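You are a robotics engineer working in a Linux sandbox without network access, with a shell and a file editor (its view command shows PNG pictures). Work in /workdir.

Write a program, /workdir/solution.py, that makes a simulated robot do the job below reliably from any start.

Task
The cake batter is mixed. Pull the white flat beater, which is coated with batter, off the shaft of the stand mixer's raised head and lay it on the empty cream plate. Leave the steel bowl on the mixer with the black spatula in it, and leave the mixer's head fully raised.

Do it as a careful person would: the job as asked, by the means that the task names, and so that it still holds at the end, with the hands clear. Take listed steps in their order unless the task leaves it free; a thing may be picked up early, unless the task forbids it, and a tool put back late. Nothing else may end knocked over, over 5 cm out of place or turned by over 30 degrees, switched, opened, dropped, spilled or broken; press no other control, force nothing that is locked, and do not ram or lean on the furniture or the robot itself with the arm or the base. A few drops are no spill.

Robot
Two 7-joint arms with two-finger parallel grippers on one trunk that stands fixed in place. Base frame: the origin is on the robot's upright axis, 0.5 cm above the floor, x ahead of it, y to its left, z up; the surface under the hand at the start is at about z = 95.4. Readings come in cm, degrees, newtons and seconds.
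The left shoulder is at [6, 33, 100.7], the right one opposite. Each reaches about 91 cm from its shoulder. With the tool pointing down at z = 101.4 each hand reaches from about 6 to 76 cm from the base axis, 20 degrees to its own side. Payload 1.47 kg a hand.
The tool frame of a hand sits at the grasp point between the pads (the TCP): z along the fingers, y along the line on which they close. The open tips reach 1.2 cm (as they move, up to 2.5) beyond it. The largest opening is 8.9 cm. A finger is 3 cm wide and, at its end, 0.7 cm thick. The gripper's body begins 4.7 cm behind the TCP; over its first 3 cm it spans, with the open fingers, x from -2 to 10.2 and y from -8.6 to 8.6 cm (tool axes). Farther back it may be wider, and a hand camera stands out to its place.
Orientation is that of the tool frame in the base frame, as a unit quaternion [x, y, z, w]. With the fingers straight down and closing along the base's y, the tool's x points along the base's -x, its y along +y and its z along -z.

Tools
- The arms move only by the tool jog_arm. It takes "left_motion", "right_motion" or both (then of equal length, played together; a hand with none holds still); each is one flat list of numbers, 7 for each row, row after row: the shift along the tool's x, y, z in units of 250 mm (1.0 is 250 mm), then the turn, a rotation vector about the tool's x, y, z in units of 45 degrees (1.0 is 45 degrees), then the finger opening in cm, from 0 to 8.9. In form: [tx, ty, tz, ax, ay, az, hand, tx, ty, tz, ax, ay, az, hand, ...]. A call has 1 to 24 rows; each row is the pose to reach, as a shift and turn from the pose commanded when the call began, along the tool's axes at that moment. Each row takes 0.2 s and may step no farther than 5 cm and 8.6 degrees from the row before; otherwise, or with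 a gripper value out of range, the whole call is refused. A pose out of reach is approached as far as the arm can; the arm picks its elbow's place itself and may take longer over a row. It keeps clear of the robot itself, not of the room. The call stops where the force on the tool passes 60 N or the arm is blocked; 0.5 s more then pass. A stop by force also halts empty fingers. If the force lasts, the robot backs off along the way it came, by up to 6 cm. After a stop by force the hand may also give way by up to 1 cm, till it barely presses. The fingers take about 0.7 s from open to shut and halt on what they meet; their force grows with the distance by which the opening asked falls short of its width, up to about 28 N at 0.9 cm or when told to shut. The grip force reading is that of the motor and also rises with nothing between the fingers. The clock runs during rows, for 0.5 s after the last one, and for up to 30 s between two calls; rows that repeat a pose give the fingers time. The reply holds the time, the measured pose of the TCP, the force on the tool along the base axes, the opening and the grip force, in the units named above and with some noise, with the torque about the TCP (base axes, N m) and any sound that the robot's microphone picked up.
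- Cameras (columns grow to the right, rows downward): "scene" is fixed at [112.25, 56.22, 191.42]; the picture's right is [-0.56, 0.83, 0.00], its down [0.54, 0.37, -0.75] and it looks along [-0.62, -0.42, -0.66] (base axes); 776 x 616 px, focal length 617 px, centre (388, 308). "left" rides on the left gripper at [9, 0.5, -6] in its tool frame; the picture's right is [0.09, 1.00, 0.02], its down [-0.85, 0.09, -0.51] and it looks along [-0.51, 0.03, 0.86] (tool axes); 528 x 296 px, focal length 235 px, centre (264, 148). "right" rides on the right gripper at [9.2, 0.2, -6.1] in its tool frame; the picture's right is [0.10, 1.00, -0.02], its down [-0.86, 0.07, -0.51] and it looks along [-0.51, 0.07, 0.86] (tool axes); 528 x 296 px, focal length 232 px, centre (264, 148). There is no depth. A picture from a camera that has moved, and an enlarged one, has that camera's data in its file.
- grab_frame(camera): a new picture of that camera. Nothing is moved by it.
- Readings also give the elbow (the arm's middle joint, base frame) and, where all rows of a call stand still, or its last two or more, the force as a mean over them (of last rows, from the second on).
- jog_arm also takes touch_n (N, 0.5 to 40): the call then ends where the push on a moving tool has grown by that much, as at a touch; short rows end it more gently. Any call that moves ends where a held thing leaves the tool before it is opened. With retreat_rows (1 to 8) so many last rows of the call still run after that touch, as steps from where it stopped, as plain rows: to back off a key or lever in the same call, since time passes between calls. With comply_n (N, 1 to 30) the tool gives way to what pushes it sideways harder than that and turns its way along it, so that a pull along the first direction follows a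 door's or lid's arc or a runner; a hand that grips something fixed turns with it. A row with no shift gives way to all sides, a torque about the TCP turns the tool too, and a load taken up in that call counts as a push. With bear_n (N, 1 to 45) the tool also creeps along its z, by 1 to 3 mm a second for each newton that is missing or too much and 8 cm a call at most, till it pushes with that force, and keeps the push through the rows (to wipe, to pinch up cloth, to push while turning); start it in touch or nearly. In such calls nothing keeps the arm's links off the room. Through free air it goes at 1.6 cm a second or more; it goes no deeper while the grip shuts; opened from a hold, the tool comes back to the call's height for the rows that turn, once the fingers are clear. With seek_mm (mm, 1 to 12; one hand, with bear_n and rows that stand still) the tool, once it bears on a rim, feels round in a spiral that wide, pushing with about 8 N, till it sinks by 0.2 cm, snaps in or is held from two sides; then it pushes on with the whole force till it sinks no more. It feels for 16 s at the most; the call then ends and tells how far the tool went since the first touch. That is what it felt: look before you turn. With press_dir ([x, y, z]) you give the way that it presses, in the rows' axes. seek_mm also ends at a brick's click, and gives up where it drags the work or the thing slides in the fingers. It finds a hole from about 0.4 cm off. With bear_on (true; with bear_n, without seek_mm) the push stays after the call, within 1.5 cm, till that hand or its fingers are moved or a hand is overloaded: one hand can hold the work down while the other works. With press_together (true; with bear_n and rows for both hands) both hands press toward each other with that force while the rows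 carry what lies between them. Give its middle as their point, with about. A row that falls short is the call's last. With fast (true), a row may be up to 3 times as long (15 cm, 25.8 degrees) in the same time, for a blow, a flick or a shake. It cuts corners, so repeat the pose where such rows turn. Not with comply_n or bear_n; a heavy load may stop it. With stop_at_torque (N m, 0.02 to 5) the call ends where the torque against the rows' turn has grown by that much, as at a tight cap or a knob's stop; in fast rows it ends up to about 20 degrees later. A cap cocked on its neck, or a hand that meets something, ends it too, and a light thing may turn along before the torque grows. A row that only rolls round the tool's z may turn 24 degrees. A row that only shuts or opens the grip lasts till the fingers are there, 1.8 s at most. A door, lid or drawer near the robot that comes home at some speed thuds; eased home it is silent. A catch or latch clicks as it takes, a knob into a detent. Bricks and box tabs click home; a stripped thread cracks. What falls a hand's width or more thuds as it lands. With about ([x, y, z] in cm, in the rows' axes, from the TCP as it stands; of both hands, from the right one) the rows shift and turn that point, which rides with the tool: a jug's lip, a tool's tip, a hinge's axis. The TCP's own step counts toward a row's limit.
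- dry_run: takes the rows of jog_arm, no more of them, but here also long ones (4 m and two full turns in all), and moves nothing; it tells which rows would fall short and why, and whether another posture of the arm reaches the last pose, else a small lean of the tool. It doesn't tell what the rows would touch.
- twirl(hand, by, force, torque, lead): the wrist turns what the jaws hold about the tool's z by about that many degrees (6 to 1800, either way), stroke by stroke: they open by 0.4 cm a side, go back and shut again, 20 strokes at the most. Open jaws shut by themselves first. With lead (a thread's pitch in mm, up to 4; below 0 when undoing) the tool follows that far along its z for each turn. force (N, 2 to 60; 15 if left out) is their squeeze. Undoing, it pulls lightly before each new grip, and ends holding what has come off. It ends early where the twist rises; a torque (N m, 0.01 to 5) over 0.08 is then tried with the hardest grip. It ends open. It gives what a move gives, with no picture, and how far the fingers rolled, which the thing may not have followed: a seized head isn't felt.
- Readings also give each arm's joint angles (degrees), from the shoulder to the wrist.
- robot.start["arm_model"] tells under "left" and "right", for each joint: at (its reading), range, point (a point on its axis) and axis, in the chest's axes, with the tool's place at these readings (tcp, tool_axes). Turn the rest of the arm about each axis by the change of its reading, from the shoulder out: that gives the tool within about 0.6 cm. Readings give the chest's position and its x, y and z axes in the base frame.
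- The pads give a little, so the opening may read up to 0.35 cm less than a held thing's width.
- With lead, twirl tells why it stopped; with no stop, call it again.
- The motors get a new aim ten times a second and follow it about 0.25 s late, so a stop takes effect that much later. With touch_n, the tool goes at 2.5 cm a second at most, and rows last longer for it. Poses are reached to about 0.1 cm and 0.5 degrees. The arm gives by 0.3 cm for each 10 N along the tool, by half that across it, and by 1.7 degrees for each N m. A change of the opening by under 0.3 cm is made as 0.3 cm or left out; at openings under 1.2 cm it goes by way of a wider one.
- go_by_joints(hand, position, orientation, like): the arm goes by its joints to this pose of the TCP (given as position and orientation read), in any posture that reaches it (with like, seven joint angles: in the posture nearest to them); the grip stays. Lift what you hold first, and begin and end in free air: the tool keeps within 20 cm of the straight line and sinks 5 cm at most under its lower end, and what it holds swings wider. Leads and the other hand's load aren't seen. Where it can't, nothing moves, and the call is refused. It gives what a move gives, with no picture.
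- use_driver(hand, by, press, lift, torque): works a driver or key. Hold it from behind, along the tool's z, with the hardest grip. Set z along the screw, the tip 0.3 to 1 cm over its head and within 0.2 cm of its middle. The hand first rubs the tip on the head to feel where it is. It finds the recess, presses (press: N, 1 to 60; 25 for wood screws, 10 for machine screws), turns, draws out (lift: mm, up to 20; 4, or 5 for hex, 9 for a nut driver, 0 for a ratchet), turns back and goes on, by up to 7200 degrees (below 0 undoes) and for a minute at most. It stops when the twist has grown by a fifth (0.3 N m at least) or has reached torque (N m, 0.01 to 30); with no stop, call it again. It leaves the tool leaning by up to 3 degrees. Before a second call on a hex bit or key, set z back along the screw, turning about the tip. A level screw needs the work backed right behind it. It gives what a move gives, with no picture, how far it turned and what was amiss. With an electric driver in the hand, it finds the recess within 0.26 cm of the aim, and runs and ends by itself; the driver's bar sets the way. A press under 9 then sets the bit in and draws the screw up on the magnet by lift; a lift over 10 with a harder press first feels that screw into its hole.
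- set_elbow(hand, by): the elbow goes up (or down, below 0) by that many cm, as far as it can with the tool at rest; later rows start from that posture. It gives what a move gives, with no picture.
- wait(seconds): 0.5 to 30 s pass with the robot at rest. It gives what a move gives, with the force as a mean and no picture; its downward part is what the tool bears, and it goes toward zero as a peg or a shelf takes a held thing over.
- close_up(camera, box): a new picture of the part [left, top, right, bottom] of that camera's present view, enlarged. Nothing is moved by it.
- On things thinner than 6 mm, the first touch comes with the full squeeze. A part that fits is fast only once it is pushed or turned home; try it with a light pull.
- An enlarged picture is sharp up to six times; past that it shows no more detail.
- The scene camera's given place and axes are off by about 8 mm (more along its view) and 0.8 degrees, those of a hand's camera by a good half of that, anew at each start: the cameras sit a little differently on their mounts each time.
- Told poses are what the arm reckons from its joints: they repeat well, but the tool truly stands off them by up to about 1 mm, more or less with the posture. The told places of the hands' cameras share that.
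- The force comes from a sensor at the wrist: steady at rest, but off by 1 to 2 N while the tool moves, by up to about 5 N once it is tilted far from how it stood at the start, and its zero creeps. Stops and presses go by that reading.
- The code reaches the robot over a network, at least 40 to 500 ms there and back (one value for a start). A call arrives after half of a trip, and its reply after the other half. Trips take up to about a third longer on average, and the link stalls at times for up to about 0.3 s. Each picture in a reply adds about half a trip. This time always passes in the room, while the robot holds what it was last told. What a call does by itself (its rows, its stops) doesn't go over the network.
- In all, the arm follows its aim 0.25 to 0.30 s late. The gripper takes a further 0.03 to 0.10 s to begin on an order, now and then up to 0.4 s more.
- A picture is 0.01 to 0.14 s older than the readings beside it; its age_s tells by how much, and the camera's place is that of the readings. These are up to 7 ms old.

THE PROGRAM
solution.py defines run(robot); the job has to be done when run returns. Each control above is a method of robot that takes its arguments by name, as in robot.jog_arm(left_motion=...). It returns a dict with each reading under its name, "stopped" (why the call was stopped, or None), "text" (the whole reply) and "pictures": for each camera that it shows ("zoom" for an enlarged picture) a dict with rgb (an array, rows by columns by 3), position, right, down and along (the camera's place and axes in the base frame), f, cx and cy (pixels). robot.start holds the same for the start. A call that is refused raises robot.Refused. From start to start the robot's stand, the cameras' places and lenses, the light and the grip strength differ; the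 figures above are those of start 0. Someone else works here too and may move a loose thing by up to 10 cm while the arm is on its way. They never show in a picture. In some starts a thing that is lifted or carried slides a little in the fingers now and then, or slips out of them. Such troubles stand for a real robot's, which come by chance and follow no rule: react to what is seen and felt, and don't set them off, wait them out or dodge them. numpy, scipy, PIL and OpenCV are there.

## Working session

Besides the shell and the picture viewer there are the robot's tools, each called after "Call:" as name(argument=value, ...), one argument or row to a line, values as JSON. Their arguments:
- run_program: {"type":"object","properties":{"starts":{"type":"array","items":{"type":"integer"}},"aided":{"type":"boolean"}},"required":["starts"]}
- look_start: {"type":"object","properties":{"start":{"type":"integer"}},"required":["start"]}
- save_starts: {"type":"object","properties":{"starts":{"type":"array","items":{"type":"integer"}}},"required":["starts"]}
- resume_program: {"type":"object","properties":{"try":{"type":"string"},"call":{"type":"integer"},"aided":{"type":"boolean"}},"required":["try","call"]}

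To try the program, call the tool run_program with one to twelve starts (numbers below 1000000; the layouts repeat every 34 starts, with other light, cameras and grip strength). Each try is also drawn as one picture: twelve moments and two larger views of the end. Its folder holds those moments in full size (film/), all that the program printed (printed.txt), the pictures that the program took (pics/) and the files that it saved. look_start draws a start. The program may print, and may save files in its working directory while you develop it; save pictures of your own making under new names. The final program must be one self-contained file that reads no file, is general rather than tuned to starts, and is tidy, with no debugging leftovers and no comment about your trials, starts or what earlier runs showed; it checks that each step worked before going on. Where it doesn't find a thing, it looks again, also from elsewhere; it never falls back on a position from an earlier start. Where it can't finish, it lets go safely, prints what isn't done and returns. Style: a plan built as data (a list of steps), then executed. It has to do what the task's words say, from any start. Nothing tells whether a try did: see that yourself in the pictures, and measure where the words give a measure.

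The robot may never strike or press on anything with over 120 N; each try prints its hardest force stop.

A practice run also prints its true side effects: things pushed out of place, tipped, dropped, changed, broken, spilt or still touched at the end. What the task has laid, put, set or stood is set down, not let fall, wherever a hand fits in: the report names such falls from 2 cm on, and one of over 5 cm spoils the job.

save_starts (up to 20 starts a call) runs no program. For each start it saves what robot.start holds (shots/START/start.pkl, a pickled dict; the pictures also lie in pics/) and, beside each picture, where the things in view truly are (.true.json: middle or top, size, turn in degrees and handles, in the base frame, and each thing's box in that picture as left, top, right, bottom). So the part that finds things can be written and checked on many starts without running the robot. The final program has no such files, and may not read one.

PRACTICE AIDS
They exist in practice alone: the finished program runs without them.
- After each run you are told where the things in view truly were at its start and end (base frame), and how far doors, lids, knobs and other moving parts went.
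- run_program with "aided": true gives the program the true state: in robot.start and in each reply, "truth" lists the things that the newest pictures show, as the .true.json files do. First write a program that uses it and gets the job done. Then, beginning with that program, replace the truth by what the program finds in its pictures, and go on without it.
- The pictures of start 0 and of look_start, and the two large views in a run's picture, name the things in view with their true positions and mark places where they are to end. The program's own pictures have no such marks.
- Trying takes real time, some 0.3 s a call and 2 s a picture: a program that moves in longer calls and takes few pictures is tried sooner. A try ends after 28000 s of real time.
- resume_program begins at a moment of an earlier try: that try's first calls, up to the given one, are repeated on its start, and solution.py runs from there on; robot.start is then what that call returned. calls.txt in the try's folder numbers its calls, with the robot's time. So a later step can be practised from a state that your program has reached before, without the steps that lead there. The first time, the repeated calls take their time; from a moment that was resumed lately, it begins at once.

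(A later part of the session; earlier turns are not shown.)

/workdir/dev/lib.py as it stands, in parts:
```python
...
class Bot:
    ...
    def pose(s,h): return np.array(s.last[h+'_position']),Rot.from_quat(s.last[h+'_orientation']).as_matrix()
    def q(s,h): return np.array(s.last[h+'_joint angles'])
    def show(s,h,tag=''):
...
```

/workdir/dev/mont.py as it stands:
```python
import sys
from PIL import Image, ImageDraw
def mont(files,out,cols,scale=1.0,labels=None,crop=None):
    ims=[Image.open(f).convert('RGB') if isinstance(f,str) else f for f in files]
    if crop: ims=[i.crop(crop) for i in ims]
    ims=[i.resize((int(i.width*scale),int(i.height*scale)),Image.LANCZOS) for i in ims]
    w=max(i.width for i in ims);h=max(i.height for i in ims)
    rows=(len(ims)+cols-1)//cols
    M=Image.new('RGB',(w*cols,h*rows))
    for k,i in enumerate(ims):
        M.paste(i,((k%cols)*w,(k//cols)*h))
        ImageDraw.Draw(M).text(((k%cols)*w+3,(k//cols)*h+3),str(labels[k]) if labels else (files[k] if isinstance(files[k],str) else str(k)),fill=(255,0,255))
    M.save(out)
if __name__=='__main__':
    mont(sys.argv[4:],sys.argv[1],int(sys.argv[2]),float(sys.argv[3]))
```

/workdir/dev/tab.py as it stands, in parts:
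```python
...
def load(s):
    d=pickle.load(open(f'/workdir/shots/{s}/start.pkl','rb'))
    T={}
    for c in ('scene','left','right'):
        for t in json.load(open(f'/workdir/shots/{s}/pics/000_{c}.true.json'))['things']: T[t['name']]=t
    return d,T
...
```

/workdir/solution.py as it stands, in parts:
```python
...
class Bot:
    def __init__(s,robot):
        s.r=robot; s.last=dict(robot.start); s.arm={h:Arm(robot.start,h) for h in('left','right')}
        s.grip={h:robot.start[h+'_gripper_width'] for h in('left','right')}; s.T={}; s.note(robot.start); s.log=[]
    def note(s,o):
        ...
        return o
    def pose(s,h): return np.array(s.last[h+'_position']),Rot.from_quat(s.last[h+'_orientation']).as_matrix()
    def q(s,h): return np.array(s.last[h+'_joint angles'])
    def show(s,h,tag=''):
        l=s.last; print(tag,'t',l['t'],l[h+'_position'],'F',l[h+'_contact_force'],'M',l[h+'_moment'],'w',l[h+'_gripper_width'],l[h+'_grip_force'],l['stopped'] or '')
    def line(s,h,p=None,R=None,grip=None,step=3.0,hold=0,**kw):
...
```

Call:
run_program(
  starts=[0],
  aided=true,
)

```text
start 0: the program ran to its end; ended at 6 s after 7 calls; force stops 0; side effects: none; picture: runs/005_start0/film.png
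truly, at the start (base frame, cm): flat beater middle [63.8, 20.5, 125.2], turned 52.0 degrees; cream side plate middle [73.4, -16.1, 97.6], turned -33.0 degrees; vanilla bottle cap middle [44.3, -61.0, 113.9], turned 82.0 degrees; vanilla bottle middle [44.3, -61.0, 104.8], turned 82.0 degrees; mixer head middle [62.4, 39.1, 128.5], turned to 57.0 degrees (shut 0.0, open 57.0); ring biscuit middle [56.5, 67.5, 112.6], turned 13.0 degrees; wire whisk middle [64.2, -40.0, 98.2], turned 80.0 degrees; plastic chopping board middle [62.2, -21.3, 96.0], turned 87.0 degrees; ring biscuit middle [59.1, 64.6, 112.0], turned 51.0 degrees; ring biscuit middle [55.8, 72.1, 111.9], turned -7.0 degrees; glass jar lid middle [64.3, 71.0, 130.3], turned 86.0 degrees; ring biscuit middle [56.1, 68.1, 109.0], turned -144.0 degrees; ring biscuit middle [58.0, 68.7, 110.6], turned 73.0 degrees; ring biscuit middle [61.2, 64.8, 110.7], turned 116.0 degrees; ring biscuit middle [60.9, 68.9, 112.3], turned 82.0 degrees; ring biscuit middle [62.7, 61.3, 111.4], turned -149.0 degrees
truly, at the end (base frame, cm): flat beater middle [63.8, 20.5, 125.2], turned 52.0 degrees; cream side plate middle [73.4, -16.1, 97.6], turned -33.0 degrees; rubber spatula middle [61.4, 12.6, 112.7], turned -107.0 degrees; beater shaft middle [63.3, 27.3, 129.6], turned to 0.0 degrees (shut 0.0, open 360.0); mixer gear hub middle [63.2, 28.3, 132.1], turned to 0.0 degrees (shut 0.0, open 360.0); steel mixing bowl middle [63.9, 19.1, 107.9], turned 86.0 degrees; mixer head middle [62.4, 39.1, 128.5], turned to 57.0 degrees (shut 0.0, open 57.0); stand mixer middle [63.1, 28.8, 107.5], turned 94.0 degrees; ring biscuit middle [56.5, 67.5, 112.6], turned 13.0 degrees; ring biscuit middle [59.1, 64.6, 112.0],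 turned 51.0 degrees; mixer speed dial middle [69.8, 40.4, 130.3], turned to 0.0 degrees (shut 0.0, open 180.0); ring biscuit middle [55.8, 72.1, 111.9], turned -7.0 degrees; glass jar lid middle [64.3, 71.0, 130.3], turned 86.0 degrees; ring biscuit middle [56.1, 68.1, 109.0], turned -144.0 degrees; ring biscuit middle [58.0, 68.7, 110.6], turned 73.0 degrees; ring biscuit middle [61.2, 64.8, 110.7], turned 116.0 degrees
truly, parts that move: mixer head turns from 0 (shut) to 57 (open) degrees: 57 at the start, 57 to 57 on the way, 57 at the end; mixer gear hub turns from 0 (shut) to 360 (open) degrees: 0 at the start, 0 to 0 on the way, 0 at the end; mixer speed dial turns from 0 (shut) to 180 (open) degrees: 0 at the start, 0 to 0 on the way, 0 at the end; beater shaft turns from 0 (shut) to 360 (open) degrees: 0 at the start, 0 to 0 on the way, 0 at the end
[ 0.87994999  0.30086915 -0.36764898] [ 0.91325927 -0.17547574  0.36764898]
[   8.88223179 -111.98436249    8.43859218  177.99508652 -118.66522925
   12.31491505  115.76618202]
it found no way there; nothing moved
[  12.23045584  -51.96027369    4.23083981  162.32122926 -159.57209818
   53.58184329  155.32908441]
it found no way there; nothing moved
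[ 35.86811707 -60.86447282  -5.73511833 133.29272159 -67.56495368
  39.03733355  52.58232482]
it found no way there; nothing moved
[ -30.88029124   35.92809695   47.07828273   79.90832972   90.2654296
   85.25111371 -103.271291  ]
it found no way there; nothing moved
[ -95.52136522 -103.38409394   36.71037273  127.82504412  -16.6832977
  -79.74594216  143.73050393]
{'name': 'beater shaft', 'centre': [63.3, 27.3, 129.6], 'moves': 'turns', 'axis': [0.06, -0.84, -0.54], 'pivot': [63.3, 26.8, 129.3], 'now': 0.0, 'shut_open': [0.0, 360.0]}
{'name': 'mixer gear hub', 'centre': [63.2, 28.3, 132.1], 'moves': 'turns', 'axis': [-0.06, 0.84, 0.54], 'pivot': [63.2, 28.3, 132.1], 'now': 0.0, 'shut_open': [0.0, 360.0]}
{'name': 'stand mixer', 'centre': [63.1, 28.8, 107.5], 'size': [37.9, 21.3, 24.2], 'yaw': 94.0, 'tilt': 0, 'foot_top_z': [95.4, 119.6]}
{'name': 'steel mixing bowl', 'centre': [63.9, 19.1, 107.9], 'size': [22.2, 22.2, 18.7], 'yaw': 86.0, 'tilt': 0, 'foot_top_z': [98.5, 117.2]}
{'name': 'rubber spatula', 'centre': [61.4, 12.6, 112.7], 'size': [28.9, 5.4, 0.8], 'yaw': -107.0, 'tilt': 55, 'foot_top_z': [100.6, 124.8]}
```

```bash
cd /workdir; python3 dev/mont.py dev/m1.png 3 1 runs/005_start0/pics/*zoom.png runs/005_start0/film/11*.png; cat > dev/t.py <<'E'
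exec(open('dev/kin.py').read());exec(open('dev/lib.py').read())
import sys; sys.path.insert(0,'dev'); from tab import load
def ray(c,u,v): return c['along']+c['right']*(u-c['cx'])/c['f']+c['down']*(v-c['cy'])/c['f']
c=load(2)[0]['pictures']['scene']
for uv in [(460,262),(279,252),(345,198),(616,328),(572,404)]:
    r=ray(c,*uv); print(c['position']+r*(100.7-c['position'][2])/r[2])
c=load(0)[0]['pictures']['scene']
for uv in [(497,50),(490,20)]:
    r=ray(c,*uv); print(c['position']+r*(0-c['position'][1])/r[1])
E
python3 dev/t.py
```

```text
[ 14.18509896  11.34774105 100.7       ]
[ 35.18199054 -24.76591794 100.7       ]
[ 11.88855065 -23.15546974 100.7       ]
[ 11.73692921  47.81524494 100.7       ]
[ 33.69327735  47.71296281 100.7       ]
[-11.72162598   0.         146.59107868]
[-6.78871265e+00  7.10542736e-15  1.53759185e+02]
```

View /workdir/dev/m1.png

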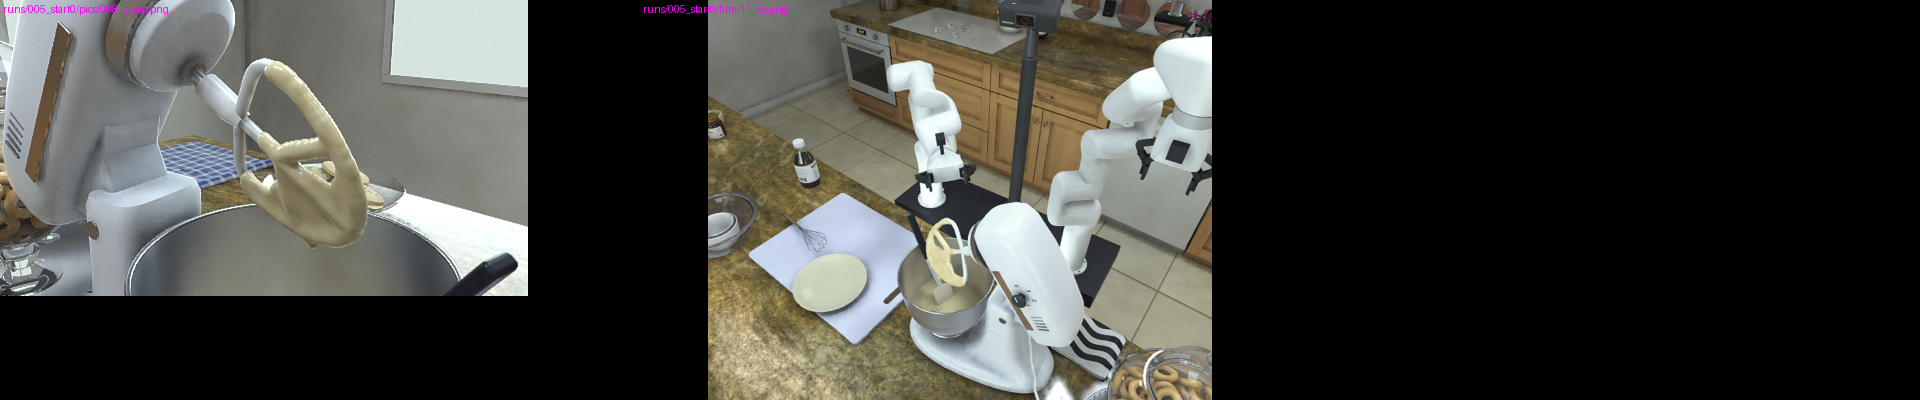

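```bash
cd /workdir; head -6 runs/003_start10/printed.txt; mkdir -p src; cat > src/10_geom.py <<'E'
# ---------------------------------------------------------------- geometry

X, Y, Z = np.eye(3)


def unit(v):
    v = np.asarray(v, float)
    return v / np.maximum(np.linalg.norm(v, axis=-1, keepdims=True), 1e-9)


def length(v):
    return np.linalg.norm(v, axis=-1)


def turn(axis, degrees):
    return Rotation.from_rotvec(np.multiply.outer(np.radians(degrees), axis)).as_matrix()


def pose(axes=np.eye(3), place=(0, 0, 0)):
    """A 4 x 4 rigid transform, or a stack of them."""
    axes = np.asarray(axes, float)
    frame = np.zeros(axes.shape[:-2] + (4, 4))
    frame[..., :3, :3], frame[..., :3, 3], frame[..., 3, 3] = axes, place, 1
    return frame


def shifted(frame, by):
    return pose(frame[..., :3, :3], frame[..., :3, 3] + by)


def backed(frame, by):
    """The tool's pose drawn back along its fingers."""
    return shifted(frame, -by * frame[..., :3, 2])


def apply(frame, points):
    points = np.asarray(points, float)
    if points.ndim == 1:
        return frame[..., :3, :3] @ points + frame[..., :3, 3]
    return points @ np.swapaxes(frame[..., :3, :3], -1, -2) + frame[..., None, :3, 3]


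def span(a, b, count):
    return np.linspace(np.asarray(a, float), np.asarray(b, float), count)


E
cat > src/30_arm.py <<'E'
# ---------------------------------------------------------------- arms

def gripper_balls(opening):
    """Balls (x, y, z, radius) that cover a gripper and its camera, in the tool frame."""
    half, ahead = opening / 2, 1.3 * (1 - (opening / FULL_OPENING) ** 2)
    balls = [(0, 0, -22, 4.8), (0, 0, -17, 4.2), (0, 0, -13, 4.2), (5, 0, -10, 1.5), (7.5, 0, -8.5, 1.5),
             (9.6, -1, -7, 2), (9.6, 1, -7, 2)]
    for side in (-1, 1):
        balls += [(0, 2 * side, -10, 3.4), (0, 2.6 * side, -7, 2.6),
                  (0, side * (half + 2.6), ahead - 5.8, 1.9), (0, side * (half + 1.3), ahead - 3.2, 1.5)]
        balls += [(x, side * (half + 0.4), ahead + z, 0.7) for x in (-0.8, 0.8) for z in (0.5, -1.2)]
    return np.array(balls, float)


class Arm:
    """Kinematics of one arm, for many postures at once."""

    def __init__(self, start, hand):
        model = start["arm_model"][hand]
        chest = pose(np.transpose(start["chest axes"]), start["chest position"])
        self.zero = np.array(model["at"])
        self.low, self.high = np.transpose(model["range"]) + [[4], [-4]]
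        self.points = apply(chest, model["point"])
        self.axes = unit(model["axis"] @ chest[:3, :3].T)
        self.tool = chest @ pose(Rotation.from_matrix(np.transpose(model["tool_axes"])).as_matrix(), model["tcp"])

    def forward(self, joints):
        """Tool poses, and a point on each joint's axis and its direction."""
        frame, points, axes = pose(np.tile(np.eye(3), (len(joints), 1, 1))), [], []
        for point, axis, angle in zip(self.points, self.axes, (joints - self.zero).T):
            points.append(apply(frame, point))
            axes.append(frame[:, :3, :3] @ axis)
            rotation = turn(axis, angle)
            frame = frame @ pose(rotation, point - rotation @ point)
        return frame @ self.tool, np.stack(points, 1), np.stack(axes, 1)

    def solve(self, targets, seeds, rounds=50):
        """Postures near the seeds for the target poses, and which of them get there."""
        joints = np.array(seeds, float)
        targets = np.broadcast_to(targets, (len(joints), 4, 4))
        todo = np.arange(len(joints))
        for _ in range(rounds):
            if not len(todo):
                break
            tool, points, axes = self.forward(joints[todo])
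            twist = Rotation.from_matrix(targets[todo, :3, :3] @ tool[:, :3, :3].transpose(0, 2, 1)).as_rotvec()
            miss = np.c_[targets[todo, :3, 3] - tool[:, :3, 3], 20 * twist]
            size = length(miss)
            miss *= np.minimum(1, 10 / np.maximum(size, 1e-9))[:, None]
            slope = np.concatenate([np.cross(axes, tool[:, None, :3, 3] - points), 20 * axes], 2)
            for _ in range(2):
                step = (slope @ np.linalg.solve(slope.transpose(0, 2, 1) @ slope + np.eye(6), miss[..., None]))[..., 0]
                slope[((joints[todo] <= self.low) & (step < 0)) | ((joints[todo] >= self.high) & (step > 0))] = 0
            step *= np.minimum(1, 0.4 / np.maximum(np.abs(step).max(1), 1e-9))[:, None]
            joints[todo] = np.clip(joints[todo] + np.degrees(step), self.low, self.high)
            todo = todo[size > 0.03]
        return joints, ~np.isin(np.arange(len(joints)), todo)

    def random_postures(self, count):
        return RANDOM.uniform(self.low, self.high, (count, 7)) * [0.6, 0.7, 0.6, 0.8, 1, 0.8, 1] + [0, 0, 0, 20, 0, 0, 0]

    def balls(self, joints, carried):
        """Centres and radii of balls that cover the arm and what its tool frame carries."""
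        tool, points, axes = self.forward(joints)
        shoulder, upper, elbow, wrist = (points[:, i] for i in (1, 2, 3, 5))
        forearm = axes[:, 4] * np.sign(np.sum(axes[:, 4] * (wrist - elbow), 1))[:, None]
        centres = [shoulder + k * (upper - shoulder) for k in (0, 0.3, 0.6, 0.85)] + [elbow]
        centres += [wrist - k * forearm for k in (28, 21, 14, 7, 0)]
        centres = np.concatenate([np.stack(centres, 1), apply(tool, carried[:, :3])], 1)
        return centres, np.r_[LINK_RADII, carried[:, 3]]


E
cat > src/00_head.py <<'E'
import cv2
import numpy as np
from scipy import ndimage, optimize
from scipy.spatial.transform import Rotation

HANDS = ("left", "right")
FULL_OPENING = 8.9
LINK_RADII = (8, 8, 6.5, 6.5, 8, 6, 5, 5.5, 6, 6.5)
RANDOM = np.random.default_rng(0)

E
cat > dev/t.py <<'E'
for f in ('00_head','10_geom','30_arm'): exec(open(f'src/{f}.py').read())
import sys; sys.path.insert(0,'dev'); from tab import load; from mont import mont; from PIL import Image
def proj(c,p):
    d=np.array(p)-c['position']; z=d@c['along']
    return np.stack([c['cx']+c['f']*(d@c['right'])/z, c['cy']+c['f']*(d@c['down'])/z],-1),z
ims=[]
for s in (3,5,7,12):
    d,T=load(s); c=d['pictures']['scene']; im=c['rgb'].copy()
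    for h in HANDS:
        C,r=Arm(d,h).balls(np.array([d[h+'_joint angles']]),gripper_balls(8.9)); uv,z=proj(c,C[0])
        for p,rr in zip(uv,r*c['f']/z): cv2.circle(im,tuple(int(x) for x in p),int(rr),(255,0,0),1)
    uv,z=proj(c,span([-8,0,74],[-8,0,154],9))
    for p,rr in zip(uv,2.5*c['f']/z): cv2.circle(im,tuple(int(x) for x in p),int(rr),(0,255,0),1)
    ims.append(Image.fromarray(im))
mont(ims,'dev/m1.png',2)
E
python3 dev/t.py
```

```text
[[-0.64782828  0.44095399  0.62119087]
 [ 0.45541515 -0.42949938  0.77982518]
 [ 0.61066812  0.78809254  0.07742472]]
[ 142.5002887   -57.33028811  -58.25318124  127.03278809   39.77369362
  -48.27024743 -140.45597708] 0.0005114316388932248
t: 3.9
```

View /workdir/dev/m1.png

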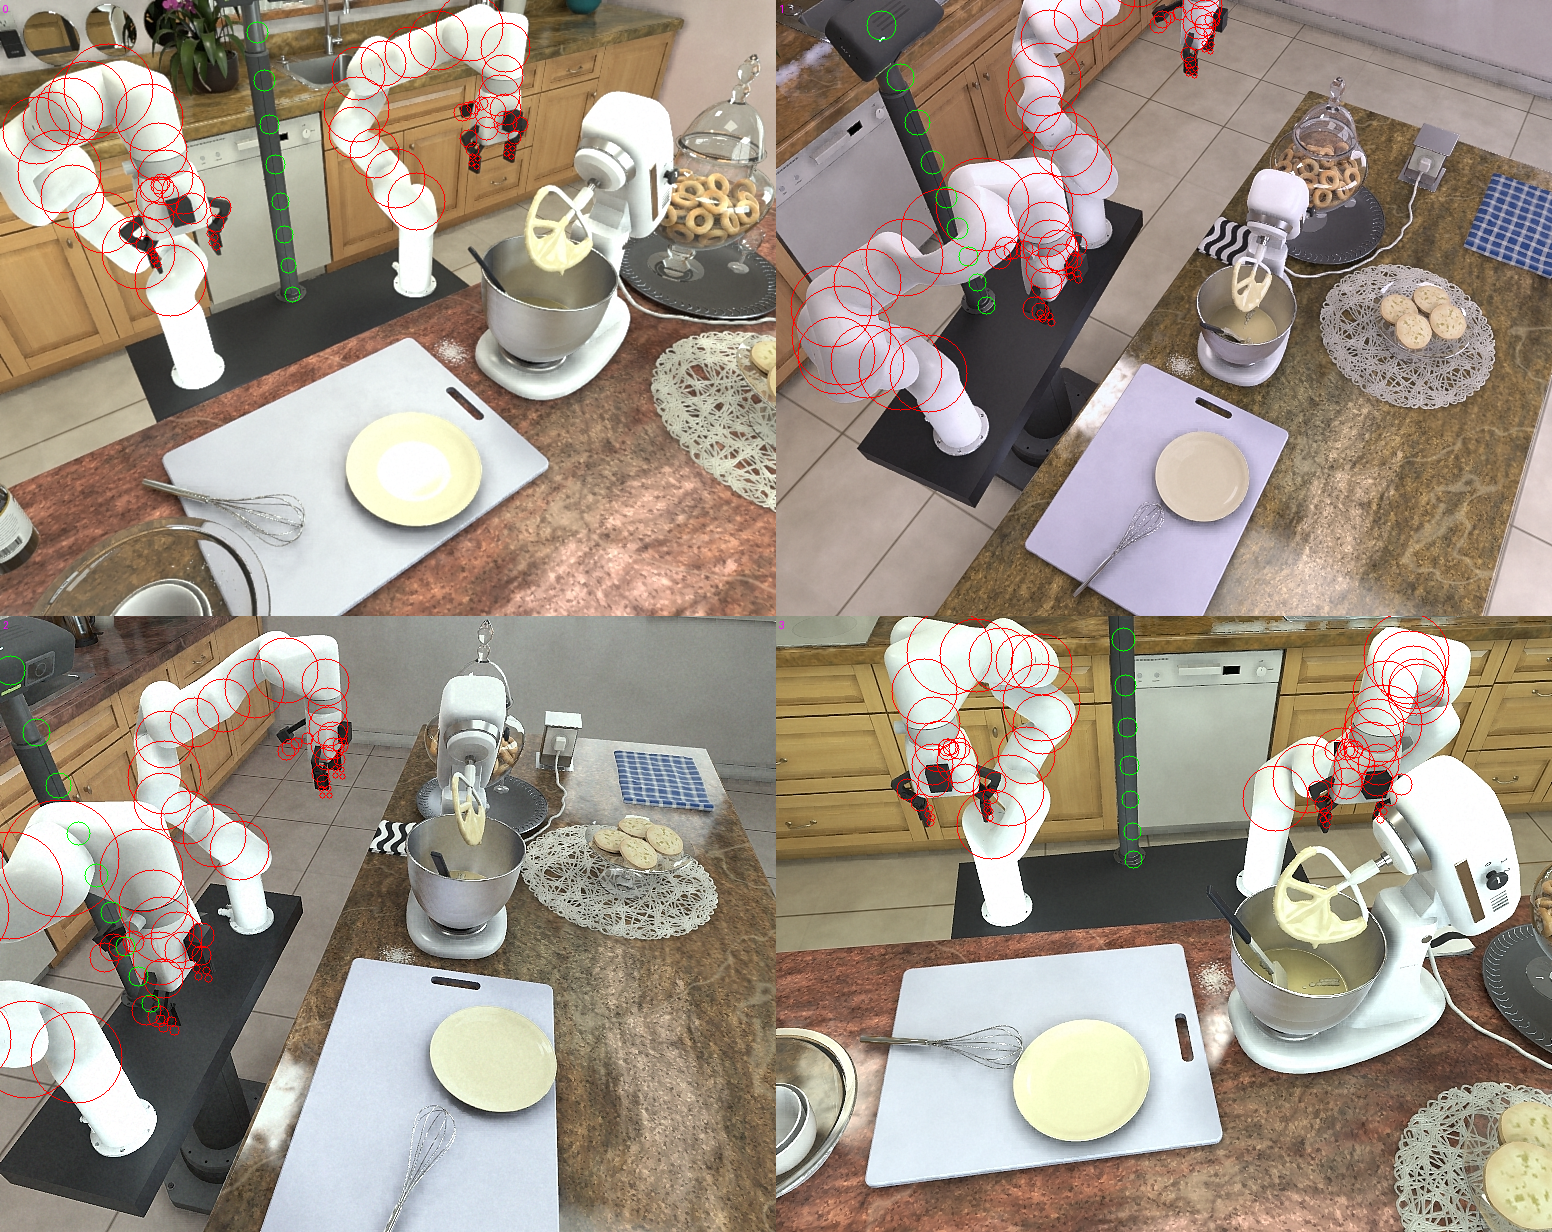

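```bash
cd /workdir; python3 - <<'E'
s=open('src/30_arm.py').read()
s=s.replace("""        centres += [wrist - k * forearm for k in (28, 21, 14, 7, 0)]
""","""        centres += [shoulder + 6 * axes[:, 1], elbow - 6 * axes[:, 3], wrist - 29 * forearm - 4 * axes[:, 3]]
        centres += [wrist - k * forearm for k in (28, 21, 14, 7, 0)] + [wrist + 5 * axes[:, 5]]
""").replace("balls = [(0, 0, -22, 4.8)","balls = [(0, 0, -27, 5.2), (0, 0, -22, 4.8)")
open('src/30_arm.py','w').write(s)
s=open('src/00_head.py').read()
s=s.replace("(8, 8, 6.5, 6.5, 8, 6, 5, 5.5, 6, 6.5)","(6.5, 7, 6, 6, 6.5, 6.5, 6, 5.5, 5, 4.5, 5, 5.5, 5.5, 5.5)")
open('src/00_head.py','w').write(s)
E
cat > src/40_plan.py <<'E'
# ---------------------------------------------------------------- free space

def box(frame, low, high, rounding=0.0):
    """Signed distance to a box with rounded edges."""
    inverse, middle, half = np.linalg.inv(frame), np.add(low, high) / 2, np.subtract(high, low) / 2

    def distance(points):
        out = np.abs(apply(inverse, points) - middle) - (half - rounding)
        return length(np.maximum(out, 0)) + np.minimum(out.max(-1), 0) - rounding
    return distance


def rod(a, b, radius):
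    """Signed distance to a rod with round ends."""
    a, along = np.asarray(a, float), np.subtract(b, a)
    return lambda p: length(p - a - np.clip((p - a) @ along / (along @ along), 0, 1)[..., None] * along) - radius


def drum(a, b, radius):
    """Signed distance to a cylinder with flat ends."""
    middle, axis, half = np.add(a, b) / 2, unit(np.subtract(b, a)), length(np.subtract(b, a)) / 2

    def distance(points):
        along = (points - middle) @ axis
        out = np.stack([length(points - middle - along[..., None] * axis) - radius, np.abs(along) - half], -1)
        return length(np.maximum(out, 0)) + np.minimum(out.max(-1), 0)
    return distance


def cluster(centres, radii):
    """Signed distance to a set of balls."""
    def distance(points):
        squares = np.sum(points ** 2, -1)[..., None] - 2 * points @ centres.T + np.sum(centres ** 2, -1)
        return (np.sqrt(np.maximum(squares, 0)) - radii).min(-1)
    return distance


def gap(obstacles, centres, radii):
    return np.min([(distance(centres) - radii).min(-1) for distance in obstacles], 0)


TRUNK = [rod((-9, 0, 74), (-9, 0, 150), 4.5), rod((-8, -5, 153), (-8, 5, 153), 9),
         box(pose(), (-16, -45, 60), (16, 45, 78))]


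class Space:
    """The postures that one arm can take among some obstacles, and ways between them."""

    def __init__(self, arm, carried, obstacles):
        self.arm, self.carried, self.obstacles = arm, carried, obstacles + TRUNK

    def clearance(self, joints):
        centres, radii = self.arm.balls(np.atleast_2d(joints), self.carried)
        hand = len(LINK_RADII)
        foot = rod(centres[0, 0], centres[0, 0] - 27 * Z, 7)(centres[:, hand - 2:]) - radii[hand - 2:]
        own = length(centres[:, hand:, None] - centres[:, None, :8]) - radii[hand:, None] - radii[:8]
        return np.min([gap(self.obstacles, centres, radii), foot.min(1), own.min((1, 2))], 0)

    def is_open(self, a, b, margin):
        """Whether the straight way keeps the margin, which may shrink toward a tight end."""
        count = int(np.abs(b - a).sum() / 3) + 3
        room = self.clearance(span(a, b, count))
        ramp = 0.15 * np.arange(count)
        return np.all(room > np.minimum(margin, np.minimum(room[0] + ramp, room[-1] + ramp[::-1]) - 0.3))

    def postures(self, target, near, margin):
        """Free postures for a tool pose, the handiest first."""
        joints, solved = self.arm.solve(target, np.vstack([near, self.arm.random_postures(80)]))
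        joints = joints[solved]
        if not len(joints):
            return joints
        room = self.clearance(joints)
        return joints[room > margin][np.argsort((self.strain(joints, near) - 8 * np.minimum(room, 8))[room > margin])]

    def strain(self, joints, near):
        """How awkward postures are: far from a given one, or close to the joints' limits."""
        to_limit = np.minimum(joints - self.arm.low, self.arm.high - joints)
        return np.abs(joints - near) @ JOINT_WEIGHTS + 3 * np.maximum(25 - to_limit, 0).sum(-1)

    def way(self, start, goal, margin=3.0):
        """Postures that lead from start to goal by straight joint moves, or None."""
        if self.is_open(start, goal, margin):
            return [goal]
        trees = [[[start]], [[goal]]]
        for k in range(300):
            grown, other = trees[k % 2], trees[1 - k % 2]
            via = start + RANDOM.uniform() * (goal - start) + RANDOM.normal(0, min(15 + k / 3, 70), 7)
            via = np.clip(via, self.arm.low, self.arm.high)
            if self.clearance(via)[0] < margin:
                continue
            branch, rest = (min(tree, key=lambda way: np.abs(way[-1] - via) @ JOINT_WEIGHTS) for tree in (grown, other))
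            if self.is_open(branch[-1], via, margin):
                grown.append(branch + [via])
                if self.is_open(via, rest[-1], margin):
                    return self.shortened((branch + [via] + rest[::-1])[::1 - 2 * (k % 2)], margin)
        return None

    def shortened(self, way, margin):
        kept = [0]
        while kept[-1] < len(way) - 1:
            here = kept[-1]
            kept.append(next(k for k in range(len(way) - 1, here, -1)
                             if k == here + 1 or self.is_open(way[here], way[k], margin)))
        return [way[k] for k in kept[1:]]

    def hops(self, a, b):
        """A straight joint move, cut into pieces in which the tool goes nearly straight too."""
        track = self.arm.forward(span(a, b, 13))[0][:, :3, 3]
        sinks = min(track[0, 2], track[-1, 2]) - track[:, 2].min()
        if np.abs(b - a).max() < 70 and sinks < 2 and length(track - span(track[0], track[-1], 13)).max() < 8:
            return [b]
        return self.hops(a, (a + b) / 2) + self.hops((a + b) / 2, b)


E
cat >> src/00_head.py <<'E'
JOINT_WEIGHTS = np.array([0.6, 1.0, 0.5, 0.7, 0.3, 0.5, 0.25])

E
cat > dev/lib.py <<'E'
import pickle, time
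class Bot:
    def __init__(s,robot):
        s.r=robot; s.last=dict(robot.start); s.arm={h:Arm(robot.start,h) for h in HANDS}
        s.grip={h:robot.start[h+'_gripper_width'] for h in HANDS}; s.T={}; s.note(robot.start); s.obs=[]
        s.grip={h:min(8.9,g) for h,g in s.grip.items()}
    def note(s,o):
        s.last.update(o)
        for t in o.get('truth',[]) or []: s.T[t['name']]=t
        return o
    def pose(s,h): return pose(Rotation.from_quat(s.last[h+'_orientation']).as_matrix(),s.last[h+'_position'])
    def q(s,h): return np.array(s.last[h+'_joint angles'])
    def show(s,h,tag=''):
        l=s.last; print(tag,h[0],l[h+'_position'],'F',l[h+'_contact_force'],'M',l[h+'_moment'],'w',l[h+'_gripper_width'],l[h+'_grip_force'],l['stopped'] or '',*[x for x in l['text'].split('\n') if not x.startswith(('left','right','chest','t:'))])
    def line(s,h,P=None,grip=None,step=3.0,hold=0,**kw):
        if P is None: P=s.pose(h)
        if grip is not None: s.grip[h]=grip
        while True:
            D=np.linalg.inv(s.pose(h))@P; d=D[:3,3]; w=np.degrees(Rotation.from_matrix(D[:3,:3]).as_rotvec())
            n=max(1,int(np.ceil(max(np.linalg.norm(d)/step,np.linalg.norm(w)/7)))); m=min(n,24-hold)
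            rows=[]
            for k in list(range(1,m+1))+[m]*hold: rows+=[*(d*k/n/25),*(w*k/n/45),s.grip[h]]
            o=s.note(s.r.jog_arm(**{h+'_motion':[float(x) for x in rows]},**kw))
            if m==n or o['stopped']: return o
    def space(s,h):
        o=HANDS[1-HANDS.index(h)]; C,r=s.arm[o].balls(s.q(o)[None],gripper_balls(s.grip[o]))
        return Space(s.arm[h],gripper_balls(s.grip[h]),s.obs+[cluster(C[0],r)])
    def go(s,h,P,like=None):
        t=time.process_time(); sp=s.space(h); Q=sp.postures(P,s.q(h) if like is None else like,1.0)
        if not len(Q): print('no posture'); return False
        way=sp.way(s.q(h),Q[0]); a=s.q(h); hops=[]
        for b in way: hops+=sp.hops(a,b); a=b
        print('go',h,len(way),len(hops),Q[0].round(),'cpu %.1f'%(time.process_time()-t),end=' ')
        for q in hops:
            T=s.arm[h].forward(q[None])[0][0]
            try: s.note(s.r.go_by_joints(hand=h,position=T[:3,3].tolist(),orientation=Rotation.from_matrix(T[:3,:3]).as_quat().tolist(),like=q.tolist()))
            except s.r.Refused as e: print(e,q.round()); return False
            print('%.1f'%np.abs(s.q(h)-q).max(),end=' ')
        print(); return True
def proj(c,p):
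    d=np.array(p)-c['position']; z=d@c['along']
    return np.stack([c['cx']+c['f']*(d@c['right'])/z, c['cy']+c['f']*(d@c['down'])/z],-1)
def truth_frame(T):
    b=T['flat beater']; sc=(b['size'][2]/15.03+b['size'][0]/14.3)/2; hd=b['yaw']-48.0
    M=turn(Z,hd); u=M@[0,np.cos(np.radians(33)),np.sin(np.radians(33))]
    return np.array(b['centre']),M,u,sc
def graspR(M,u,roll,pitch,camup):
    n=turn(u,roll)@M[:,0]
    z=np.cos(np.radians(pitch))*n+np.sin(np.radians(pitch))*u
    x=unit(u-(u@z)*z)*(1 if camup else -1)
    return np.c_[x,np.cross(z,x),z]
def mount(start,h):
    c=start['pictures'][h]; p=np.array(start[h+'_position']); R=Rotation.from_quat(start[h+'_orientation']).as_matrix()
    return R.T@(c['position']-p), Rotation.from_matrix(R.T@np.c_[c['right'],c['down'],c['along']]).as_matrix()
def lookat(mt,eye,target,down=(0,0,-1)):
    a=unit(np.array(target)-eye); d=unit(np.array(down)-(np.array(down)@a)*a); C=np.c_[np.cross(d,a),d,a]
    R=C@mt[1].T; return pose(R,np.array(eye)-R@mt[0])
SHOTS=[]
def zoom(B,cam,pt,rad):
    c=B.note(B.r.grab_frame(camera=cam))['pictures'][cam]; H,W=c['rgb'].shape[:2]
    u,v=proj(c,pt); r=rad*c['f']/((pt-c['position'])@c['along']); a=W/H
    z=B.r.close_up(camera=cam,box=[int(max(0,u-r*a)),int(max(0,v-r)),int(min(W,u+r*a)),int(min(H,v+r))])['pictures']['zoom']
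    SHOTS.append((cam,c,z,B.pose(cam) if cam in HANDS else None)); pickle.dump((B.T,SHOTS),open('shots.pkl','wb'))
    return z
E
cat > dev/e2.py <<'E'
def run(robot):
    B=Bot(robot); c,M,u,sc=truth_frame(B.T); top=c+7.5*sc*u
    B.obs=[box(pose(M,top),(-12,-23,-40),(12,60,16)),box(pose(M,top),(-32,-200,-90),(100,200,-32))]
    for h,eye,tg,rad in [('left',top+M@[-32,0,0],top+[0,2,2],14),('left',top+M@[-22,0,0],top+u*3,7),('left',top+M@[-30,10,20],top,14),('right',top+M@[-25,-25,5],c+u*2,10),('right',top+M@[-8,-35,10],top,16),('right',top+M@[-25,-5,-3],c,9)]:
        if B.go(h,lookat(mount(robot.start,h),eye,tg)): zoom(B,h,tg,rad)
    zoom(B,'scene',top,16)
E
cat src/{00,10,30,40}*.py dev/lib.py dev/e2.py > solution.py
```

```text
(no output)
```

Call:
run_program(
  starts=[10],
  aided=true,
)

```text
start 10: the program ran to its end; ended at 49 s after 31 calls; force stops 0; side effects: none; picture: runs/006_start10/film.png
truly, at the start (base frame, cm): flat beater middle [65.3, 21.4, 126.4], turned 60.0 degrees; cream side plate middle [79.1, -14.2, 98.8], turned -64.0 degrees; mixer gear hub middle [63.7, 29.1, 133.4], turned to 0.0 degrees (shut 0.0, open 360.0); beater shaft middle [63.9, 28.1, 130.8], turned to 0.0 degrees (shut 0.0, open 360.0); vanilla bottle cap middle [58.7, -62.1, 115.0], turned 140.0 degrees; mixer head middle [61.4, 39.7, 129.7], turned to 57.0 degrees (shut 0.0, open 57.0); vanilla bottle middle [58.7, -62.1, 106.0], turned 140.0 degrees; wire whisk middle [69.7, -37.8, 99.5], turned 79.0 degrees; rubber spatula middle [64.0, 13.2, 113.9], turned -99.0 degrees
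truly, at the end (base frame, cm): flat beater middle [65.3, 21.4, 126.4], turned 60.0 degrees; cream side plate middle [79.1, -14.2, 98.8], turned -64.0 degrees; rubber spatula middle [64.0, 13.2, 113.9], turned -99.0 degrees; beater shaft middle [63.9, 28.1, 130.8], turned to 0.0 degrees (shut 0.0, open 360.0); mixer gear hub middle [63.7, 29.1, 133.4], turned to 0.0 degrees (shut 0.0, open 360.0); steel mixing bowl middle [65.6, 20.0, 109.0], turned 94.0 degrees; mixer head middle [61.4, 39.7, 129.7], turned to 57.0 degrees (shut 0.0, open 57.0); stand mixer middle [63.5, 29.6, 108.7], turned 102.0 degrees; ring biscuit middle [58.6, 61.4, 113.1], turned -141.0 degrees
truly, parts that move: mixer gear hub turns from 0 (shut) to 360 (open) degrees: 0 at the start, 0 to 0 on the way, 0 at the end; beater shaft turns from 0 (shut) to 360 (open) degrees: 0 at the start, 0 to 0 on the way, 0 at the end; mixer head turns from 0 (shut) to 57 (open) degrees: 57 at the start, 57 to 57 on the way, 57 at the end
go left 1 4 [  32.  -45.    9.  159. -125.   78.  133.] cpu 0.0 1.6 237.4 it found no way there; nothing moved [ 31. -32.  10. 127. -94.  95.  65.]
no posture
go left 1 4 [ -73.  -49.   10.  109. -100.  -71.  125.] cpu 0.0 0.9 2.9 4.0 2.9 
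go right 1 4 [  49.  -17.  -12.  123.  149.   35. -154.] cpu 0.0 0.6 0.7 1.4 1.6 
go right 3 5 [ 33.  27. -35.  75. 119.  96. -97.] cpu 0.1 3.1 0.8 0.8 1.3 1.5 
go right 3 5 [ 79.  47. -21.  78.  56. -71. -38.] cpu 0.2 2.0 3.9 6.9 4.5 2.0
```

```bash
cd /workdir; cat > dev/e3.py <<'E'
def run(robot):
    B=Bot(robot); h='left'; a=B.q(h); b=np.array([32,-45,9,159,-125,78,133.])
    for f in (.25,.5,.25,.35,.45,.5,.55,.65,.75,.85):
        q=a+f*(b-a); T=B.arm[h].forward(q[None])[0][0]
        try: o=B.note(robot.go_by_joints(hand=h,position=T[:3,3].tolist(),orientation=Rotation.from_matrix(T[:3,:3]).as_quat().tolist(),like=q.tolist()))
        except robot.Refused as e: print(e); continue
        print(f,q.round(),B.q(h).round(),T[:3,3].round(1),(B.arm[h].forward(B.q(h)[None])[0][0]-B.pose(h))[:3,3].round(2),o['t'],[x for x in o['text'].split('\n') if not x.startswith(('left_','right_','chest','t:'))])
E
cat src/{00,10,30,40}*.py dev/lib.py dev/e3.py > solution.py; ls runs/006_start10; python3 dev/mont.py dev/m1.png 2 1.4 runs/006_start10/pics/*zoom.png; python3 -c "
from PIL import Image
import glob,sys
sys.path.insert(0,'dev')
from mont import mont
mont(sorted(glob.glob('runs/006_start10/pics/*zoom.png'))[:4],'dev/m1.png',2,1.4)"
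```

```text
calls.txt
film
film.png
pics
printed.txt
shots.pkl
solution.py
```

Call:
run_program(
  starts=[10],
  aided=true,
)

```text
start 10: the program ran to its end; ended at 25 s after 10 calls; force stops 0; side effects: none; picture: runs/007_start10/film.png
truly, at the start (base frame, cm): flat beater middle [65.3, 21.4, 126.4], turned 60.0 degrees; cream side plate middle [79.1, -14.2, 98.8], turned -64.0 degrees; mixer gear hub middle [63.7, 29.1, 133.4], turned to 0.0 degrees (shut 0.0, open 360.0); beater shaft middle [63.9, 28.1, 130.8], turned to 0.0 degrees (shut 0.0, open 360.0); vanilla bottle cap middle [58.7, -62.1, 115.0], turned 140.0 degrees; mixer head middle [61.4, 39.7, 129.7], turned to 57.0 degrees (shut 0.0, open 57.0); vanilla bottle middle [58.7, -62.1, 106.0], turned 140.0 degrees; wire whisk middle [69.7, -37.8, 99.5], turned 79.0 degrees; rubber spatula middle [64.0, 13.2, 113.9], turned -99.0 degrees
truly, at the end (base frame, cm): flat beater middle [65.3, 21.4, 126.4], turned 60.0 degrees; cream side plate middle [79.1, -14.2, 98.8], turned -64.0 degrees; mixer gear hub middle [63.7, 29.1, 133.4], turned to 0.0 degrees (shut 0.0, open 360.0); beater shaft middle [63.9, 28.1, 130.8], turned to 0.0 degrees (shut 0.0, open 360.0); mixer head middle [61.4, 39.7, 129.7], turned to 57.0 degrees (shut 0.0, open 57.0); rubber spatula middle [64.0, 13.2, 113.9], turned -99.0 degrees; steel mixing bowl middle [65.6, 20.0, 109.0], turned 94.0 degrees; stand mixer middle [63.5, 29.6, 108.7], turned 102.0 degrees; vanilla bottle cap middle [58.7, -62.1, 115.0], turned 140.0 degrees; ring biscuit middle [58.6, 61.4, 113.1], turned -141.0 degrees; ring biscuit middle [54.4, 64.3, 113.7], turned 58.0 degrees; vanilla bottle middle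 [58.7, -62.1, 106.0], turned 140.0 degrees; striped dish cloth middle [45.3, 50.6, 96.8], its own corners [[53.2, 43.6, 96.6], [53.3, 44.2, 96.8], [53.0, 44.2, 97.0], [52.5, 43.8, 97.2]], 26% lying open; ring biscuit middle [58.8, 64.0, 113.8], turned 96.0 degrees; wire whisk middle [69.7, -37.8, 99.5], turned 79.0 degrees; ring biscuit middle [51.3, 67.0, 114.3], turned 21.0 degrees
truly, parts that move: mixer gear hub turns from 0 (shut) to 360 (open) degrees: 0 at the start, 0 to 0 on the way, 0 at the end; beater shaft turns from 0 (shut) to 360 (open) degrees: 0 at the start, 0 to 0 on the way, 0 at the end; mixer head turns from 0 (shut) to 57 (open) degrees: 57 at the start, 57 to 57 on the way, 57 at the end
0.25 [ 29.  -7.  12.  62. -33. 129. -72.] [ 28.  -7.  14.  62. -33. 129. -72.] [ 35.7  22.9 135. ] [ 0.02  0.03 -0.05] 2.2 []
0.5 [ 30. -20.  11.  94. -64. 112.  -4.] [-107.  -36.   74.   44.  174.  -95.  137.] [ 40.1  31.  136.4] [ 0.01 -0.07 -0.01] 9.0 []
it found no way there; nothing moved
0.35 [ 30. -12.  12.  74. -45. 122. -45.] [ 29. -12.  12.  75. -45. 122. -45.] [ 37.8  26.7 135.1] [-0.01  0.05 -0.  ] 16.4 []
0.45 [ 30. -17.  11.  88. -57. 115. -17.] [ 30. -17.  12.  88. -58. 115. -17.] [ 39.4  29.8 135.9] [-0.02  0.    0.02] 17.9 []
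0.5 [ 30. -20.  11.  94. -64. 112.  -4.] [ 28. -20.  12.  94. -63. 111.  -4.] [ 40.1  31.  136.4] [-0.04  0.02  0.02] 19.1 []
0.55 [ 30. -22.  11. 100. -70. 108.  10.] [ 26. -22.  13. 100. -68. 107.  10.] [ 40.7  31.8 136.9] [-0.03 -0.06 -0.01] 20.3 []
0.65 [ 31. -27.  10. 114. -82. 102.  37.] [ 27. -28.  13. 113. -81. 100.  37.] [ 41.7  32.3 137.5] [-0.05 -0.03  0.06] 21.7 []
0.75 [ 31. -32.  10. 126. -94.  95.  65.] [ 28. -33.  12. 127. -93.  93.  65.] [ 42.5  31.2 137. ] [-0.04  0.09  0.  ] 23.2 []
0.85 [  31.  -37.   10.  140. -107.   88.   92.] [  29.  -38.   11.  140. -106.   87.   92.] [ 43.   28.8 134.6] [-0.01  0.   -0.03] 24.7 []
```

View /workdir/dev/m1.png

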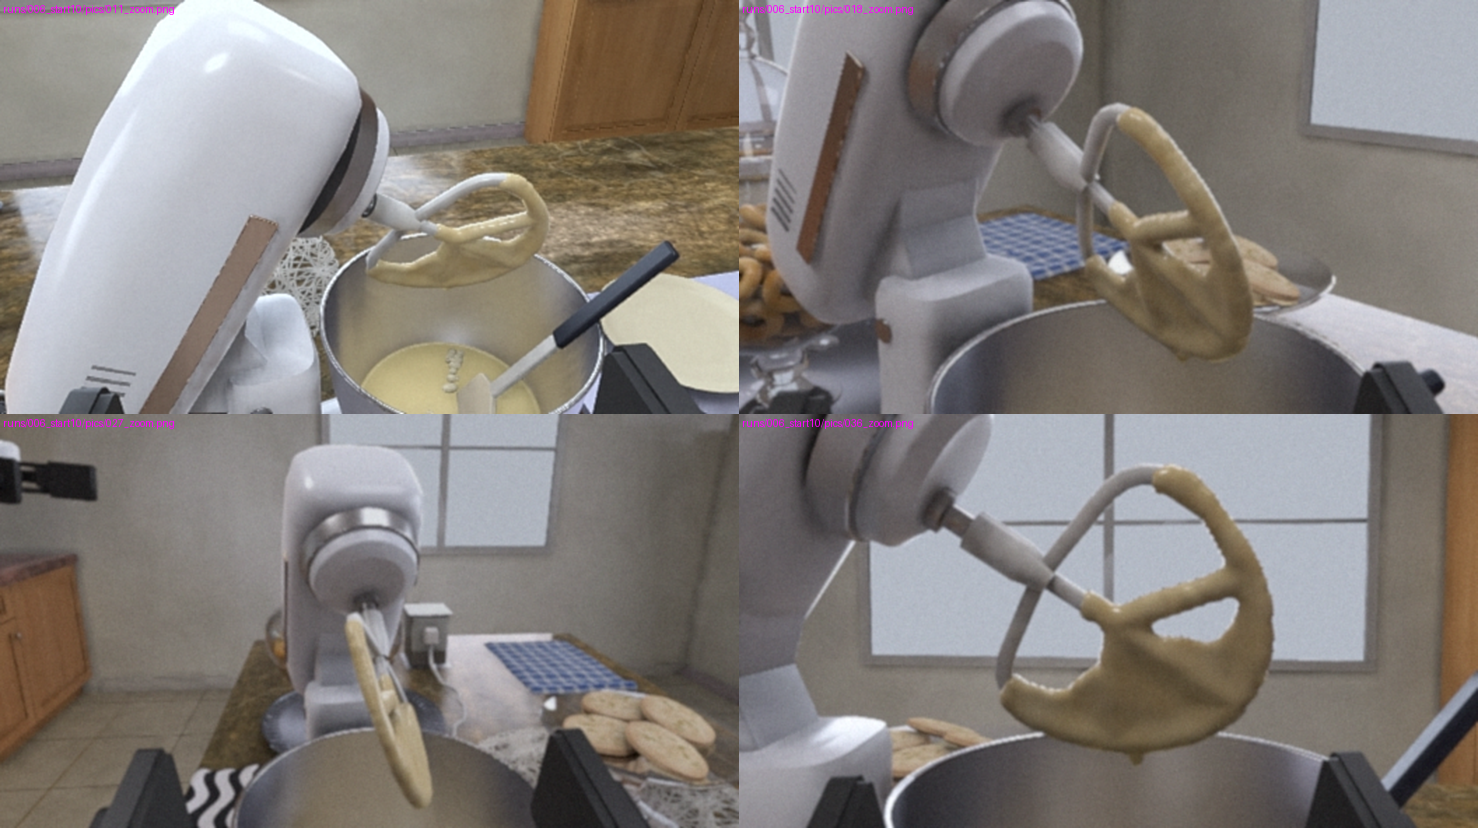

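```bash
cd /workdir; cat > dev/e3.py <<'E'
def run(robot):
    B=Bot(robot); h='right'; arm=B.arm[h]
    def gj(q,tag):
        T=arm.forward(q[None])[0][0]; q0=B.q(h); t=time.time()
        try: o=B.note(robot.go_by_joints(hand=h,position=T[:3,3].tolist(),orientation=Rotation.from_matrix(T[:3,:3]).as_quat().tolist(),like=q.tolist()))
        except robot.Refused as e: print(tag,e); return
        print(tag,q.round(),(B.q(h)-q).round(),o['t'],'%.1f'%(time.time()-t))
    for k in range(3):
        q,ok=arm.solve(B.pose(h),(B.q(h)+[30,0,-10,0,-10,0,20*(k==9)])[None]); gj(q[0],'null')
    a=B.q(h); b=np.array([20,-30,10,120,10,10,0.])
    for f in (.2,.4,.6,.8,1): gj(a+f*(b-a),'lin')
    for k in range(2):
        q,ok=arm.solve(B.pose(h),(B.q(h)+[0,0,30,0,0,0,0])[None]); gj(q[0],'null')
    for k in range(3):
        B.line(h,hold=5); print('still',B.q(h),B.last['right_elbow'])
    for k in range(4):
        B.line(h,shifted(B.pose(h),Z*3*(-1)**k),step=0.3); print('jog',B.q(h),B.last['right_elbow'])
    o=robot.dry_run(right_motion=[0,0,0.4,0,0,0,8, 0,0,1.2,0,0,0,8, 0,0,2,0,0,0,8]); print(o['text'],list(o))
    o=robot.dry_run(right_motion=[0,0,0.1,0,0,0,8]); print(o['text'])
    o=B.note(robot.set_elbow(hand=h,by=10)); B.show(h); print(B.q(h),B.last['right_elbow'])
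E
cat src/{00,10,30,40}*.py dev/lib.py dev/e3.py > solution.py
cat > dev/env.py <<'E'
import glob,sys
for f in sorted(glob.glob('/workdir/src/*.py')): exec(compile(open(f).read(),f,'exec'))
_keep=dict(globals())
exec(open('/workdir/dev/lib.py').read())
globals().update(_keep)
sys.path.insert(0,'/workdir/dev'); from tab import load,ALL; from mont import mont; from PIL import Image
np.set_printoptions(precision=2,suppress=True,linewidth=160)
def rect(c,o,ex,ey,xr,yr,px=30,grid=1):
    xs=np.arange(xr[0],xr[1],1/px); ys=np.arange(yr[1],yr[0],-1/px)
    P=o+xs[None,:,None]*ex+ys[:,None,None]*ey; uv=(proj(c,P)-0.5).astype(np.float32)
    im=cv2.remap(c['rgb'],uv[...,0],uv[...,1],cv2.INTER_LINEAR); g=im.copy()
    for x in range(int(xr[0]),int(xr[1])+1):
        if x%grid==0: cv2.line(g,(int((x-xr[0])*px),0),(int((x-xr[0])*px),9999),(255,0,0) if x%(5*grid)==0 else (0,0,255),1)
    for y in range(int(yr[0]),int(yr[1])+1):
        if y%grid==0: cv2.line(g,(0,int((yr[1]-y)*px)),(9999,int((yr[1]-y)*px)),(255,0,0) if y%(5*grid)==0 else (0,0,255),1)
    im=cv2.addWeighted(im,.7,g,.3,0)
    for x in range(int(xr[0]),int(xr[1])+1):
        if x%grid==0: cv2.putText(im,str(x),(int((x-xr[0])*px),im.shape[0]-4),0,0.35,(255,255,0))
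    for y in range(int(yr[0]),int(yr[1])+1):
        if y%grid==0: cv2.putText(im,str(y),(0,int((yr[1]-y)*px)),0,0.35,(255,255,0))
    return Image.fromarray(im)
E
cat > dev/t.py <<'E'
exec(open('dev/env.py').read())
T,S=pickle.load(open('runs/006_start10/shots.pkl','rb')); c,M,u,sc=truth_frame(T); top=c+7.5*u; w=np.cross(M[:,0],u)
bx=turn(u,-26)@w
mont([rect(S[3][2],top,bx,u,(-9,9),(-17,6),36),rect(S[0][1],top,w,u,(-26,12),(-8,20),16,2),rect(S[2][2],top+u*6,M[:,0],w,(-10,10),(-16,12),16,2)],'dev/m1.png',3,labels='abc')
E
python3 dev/t.py
```

```text
(no output)
```

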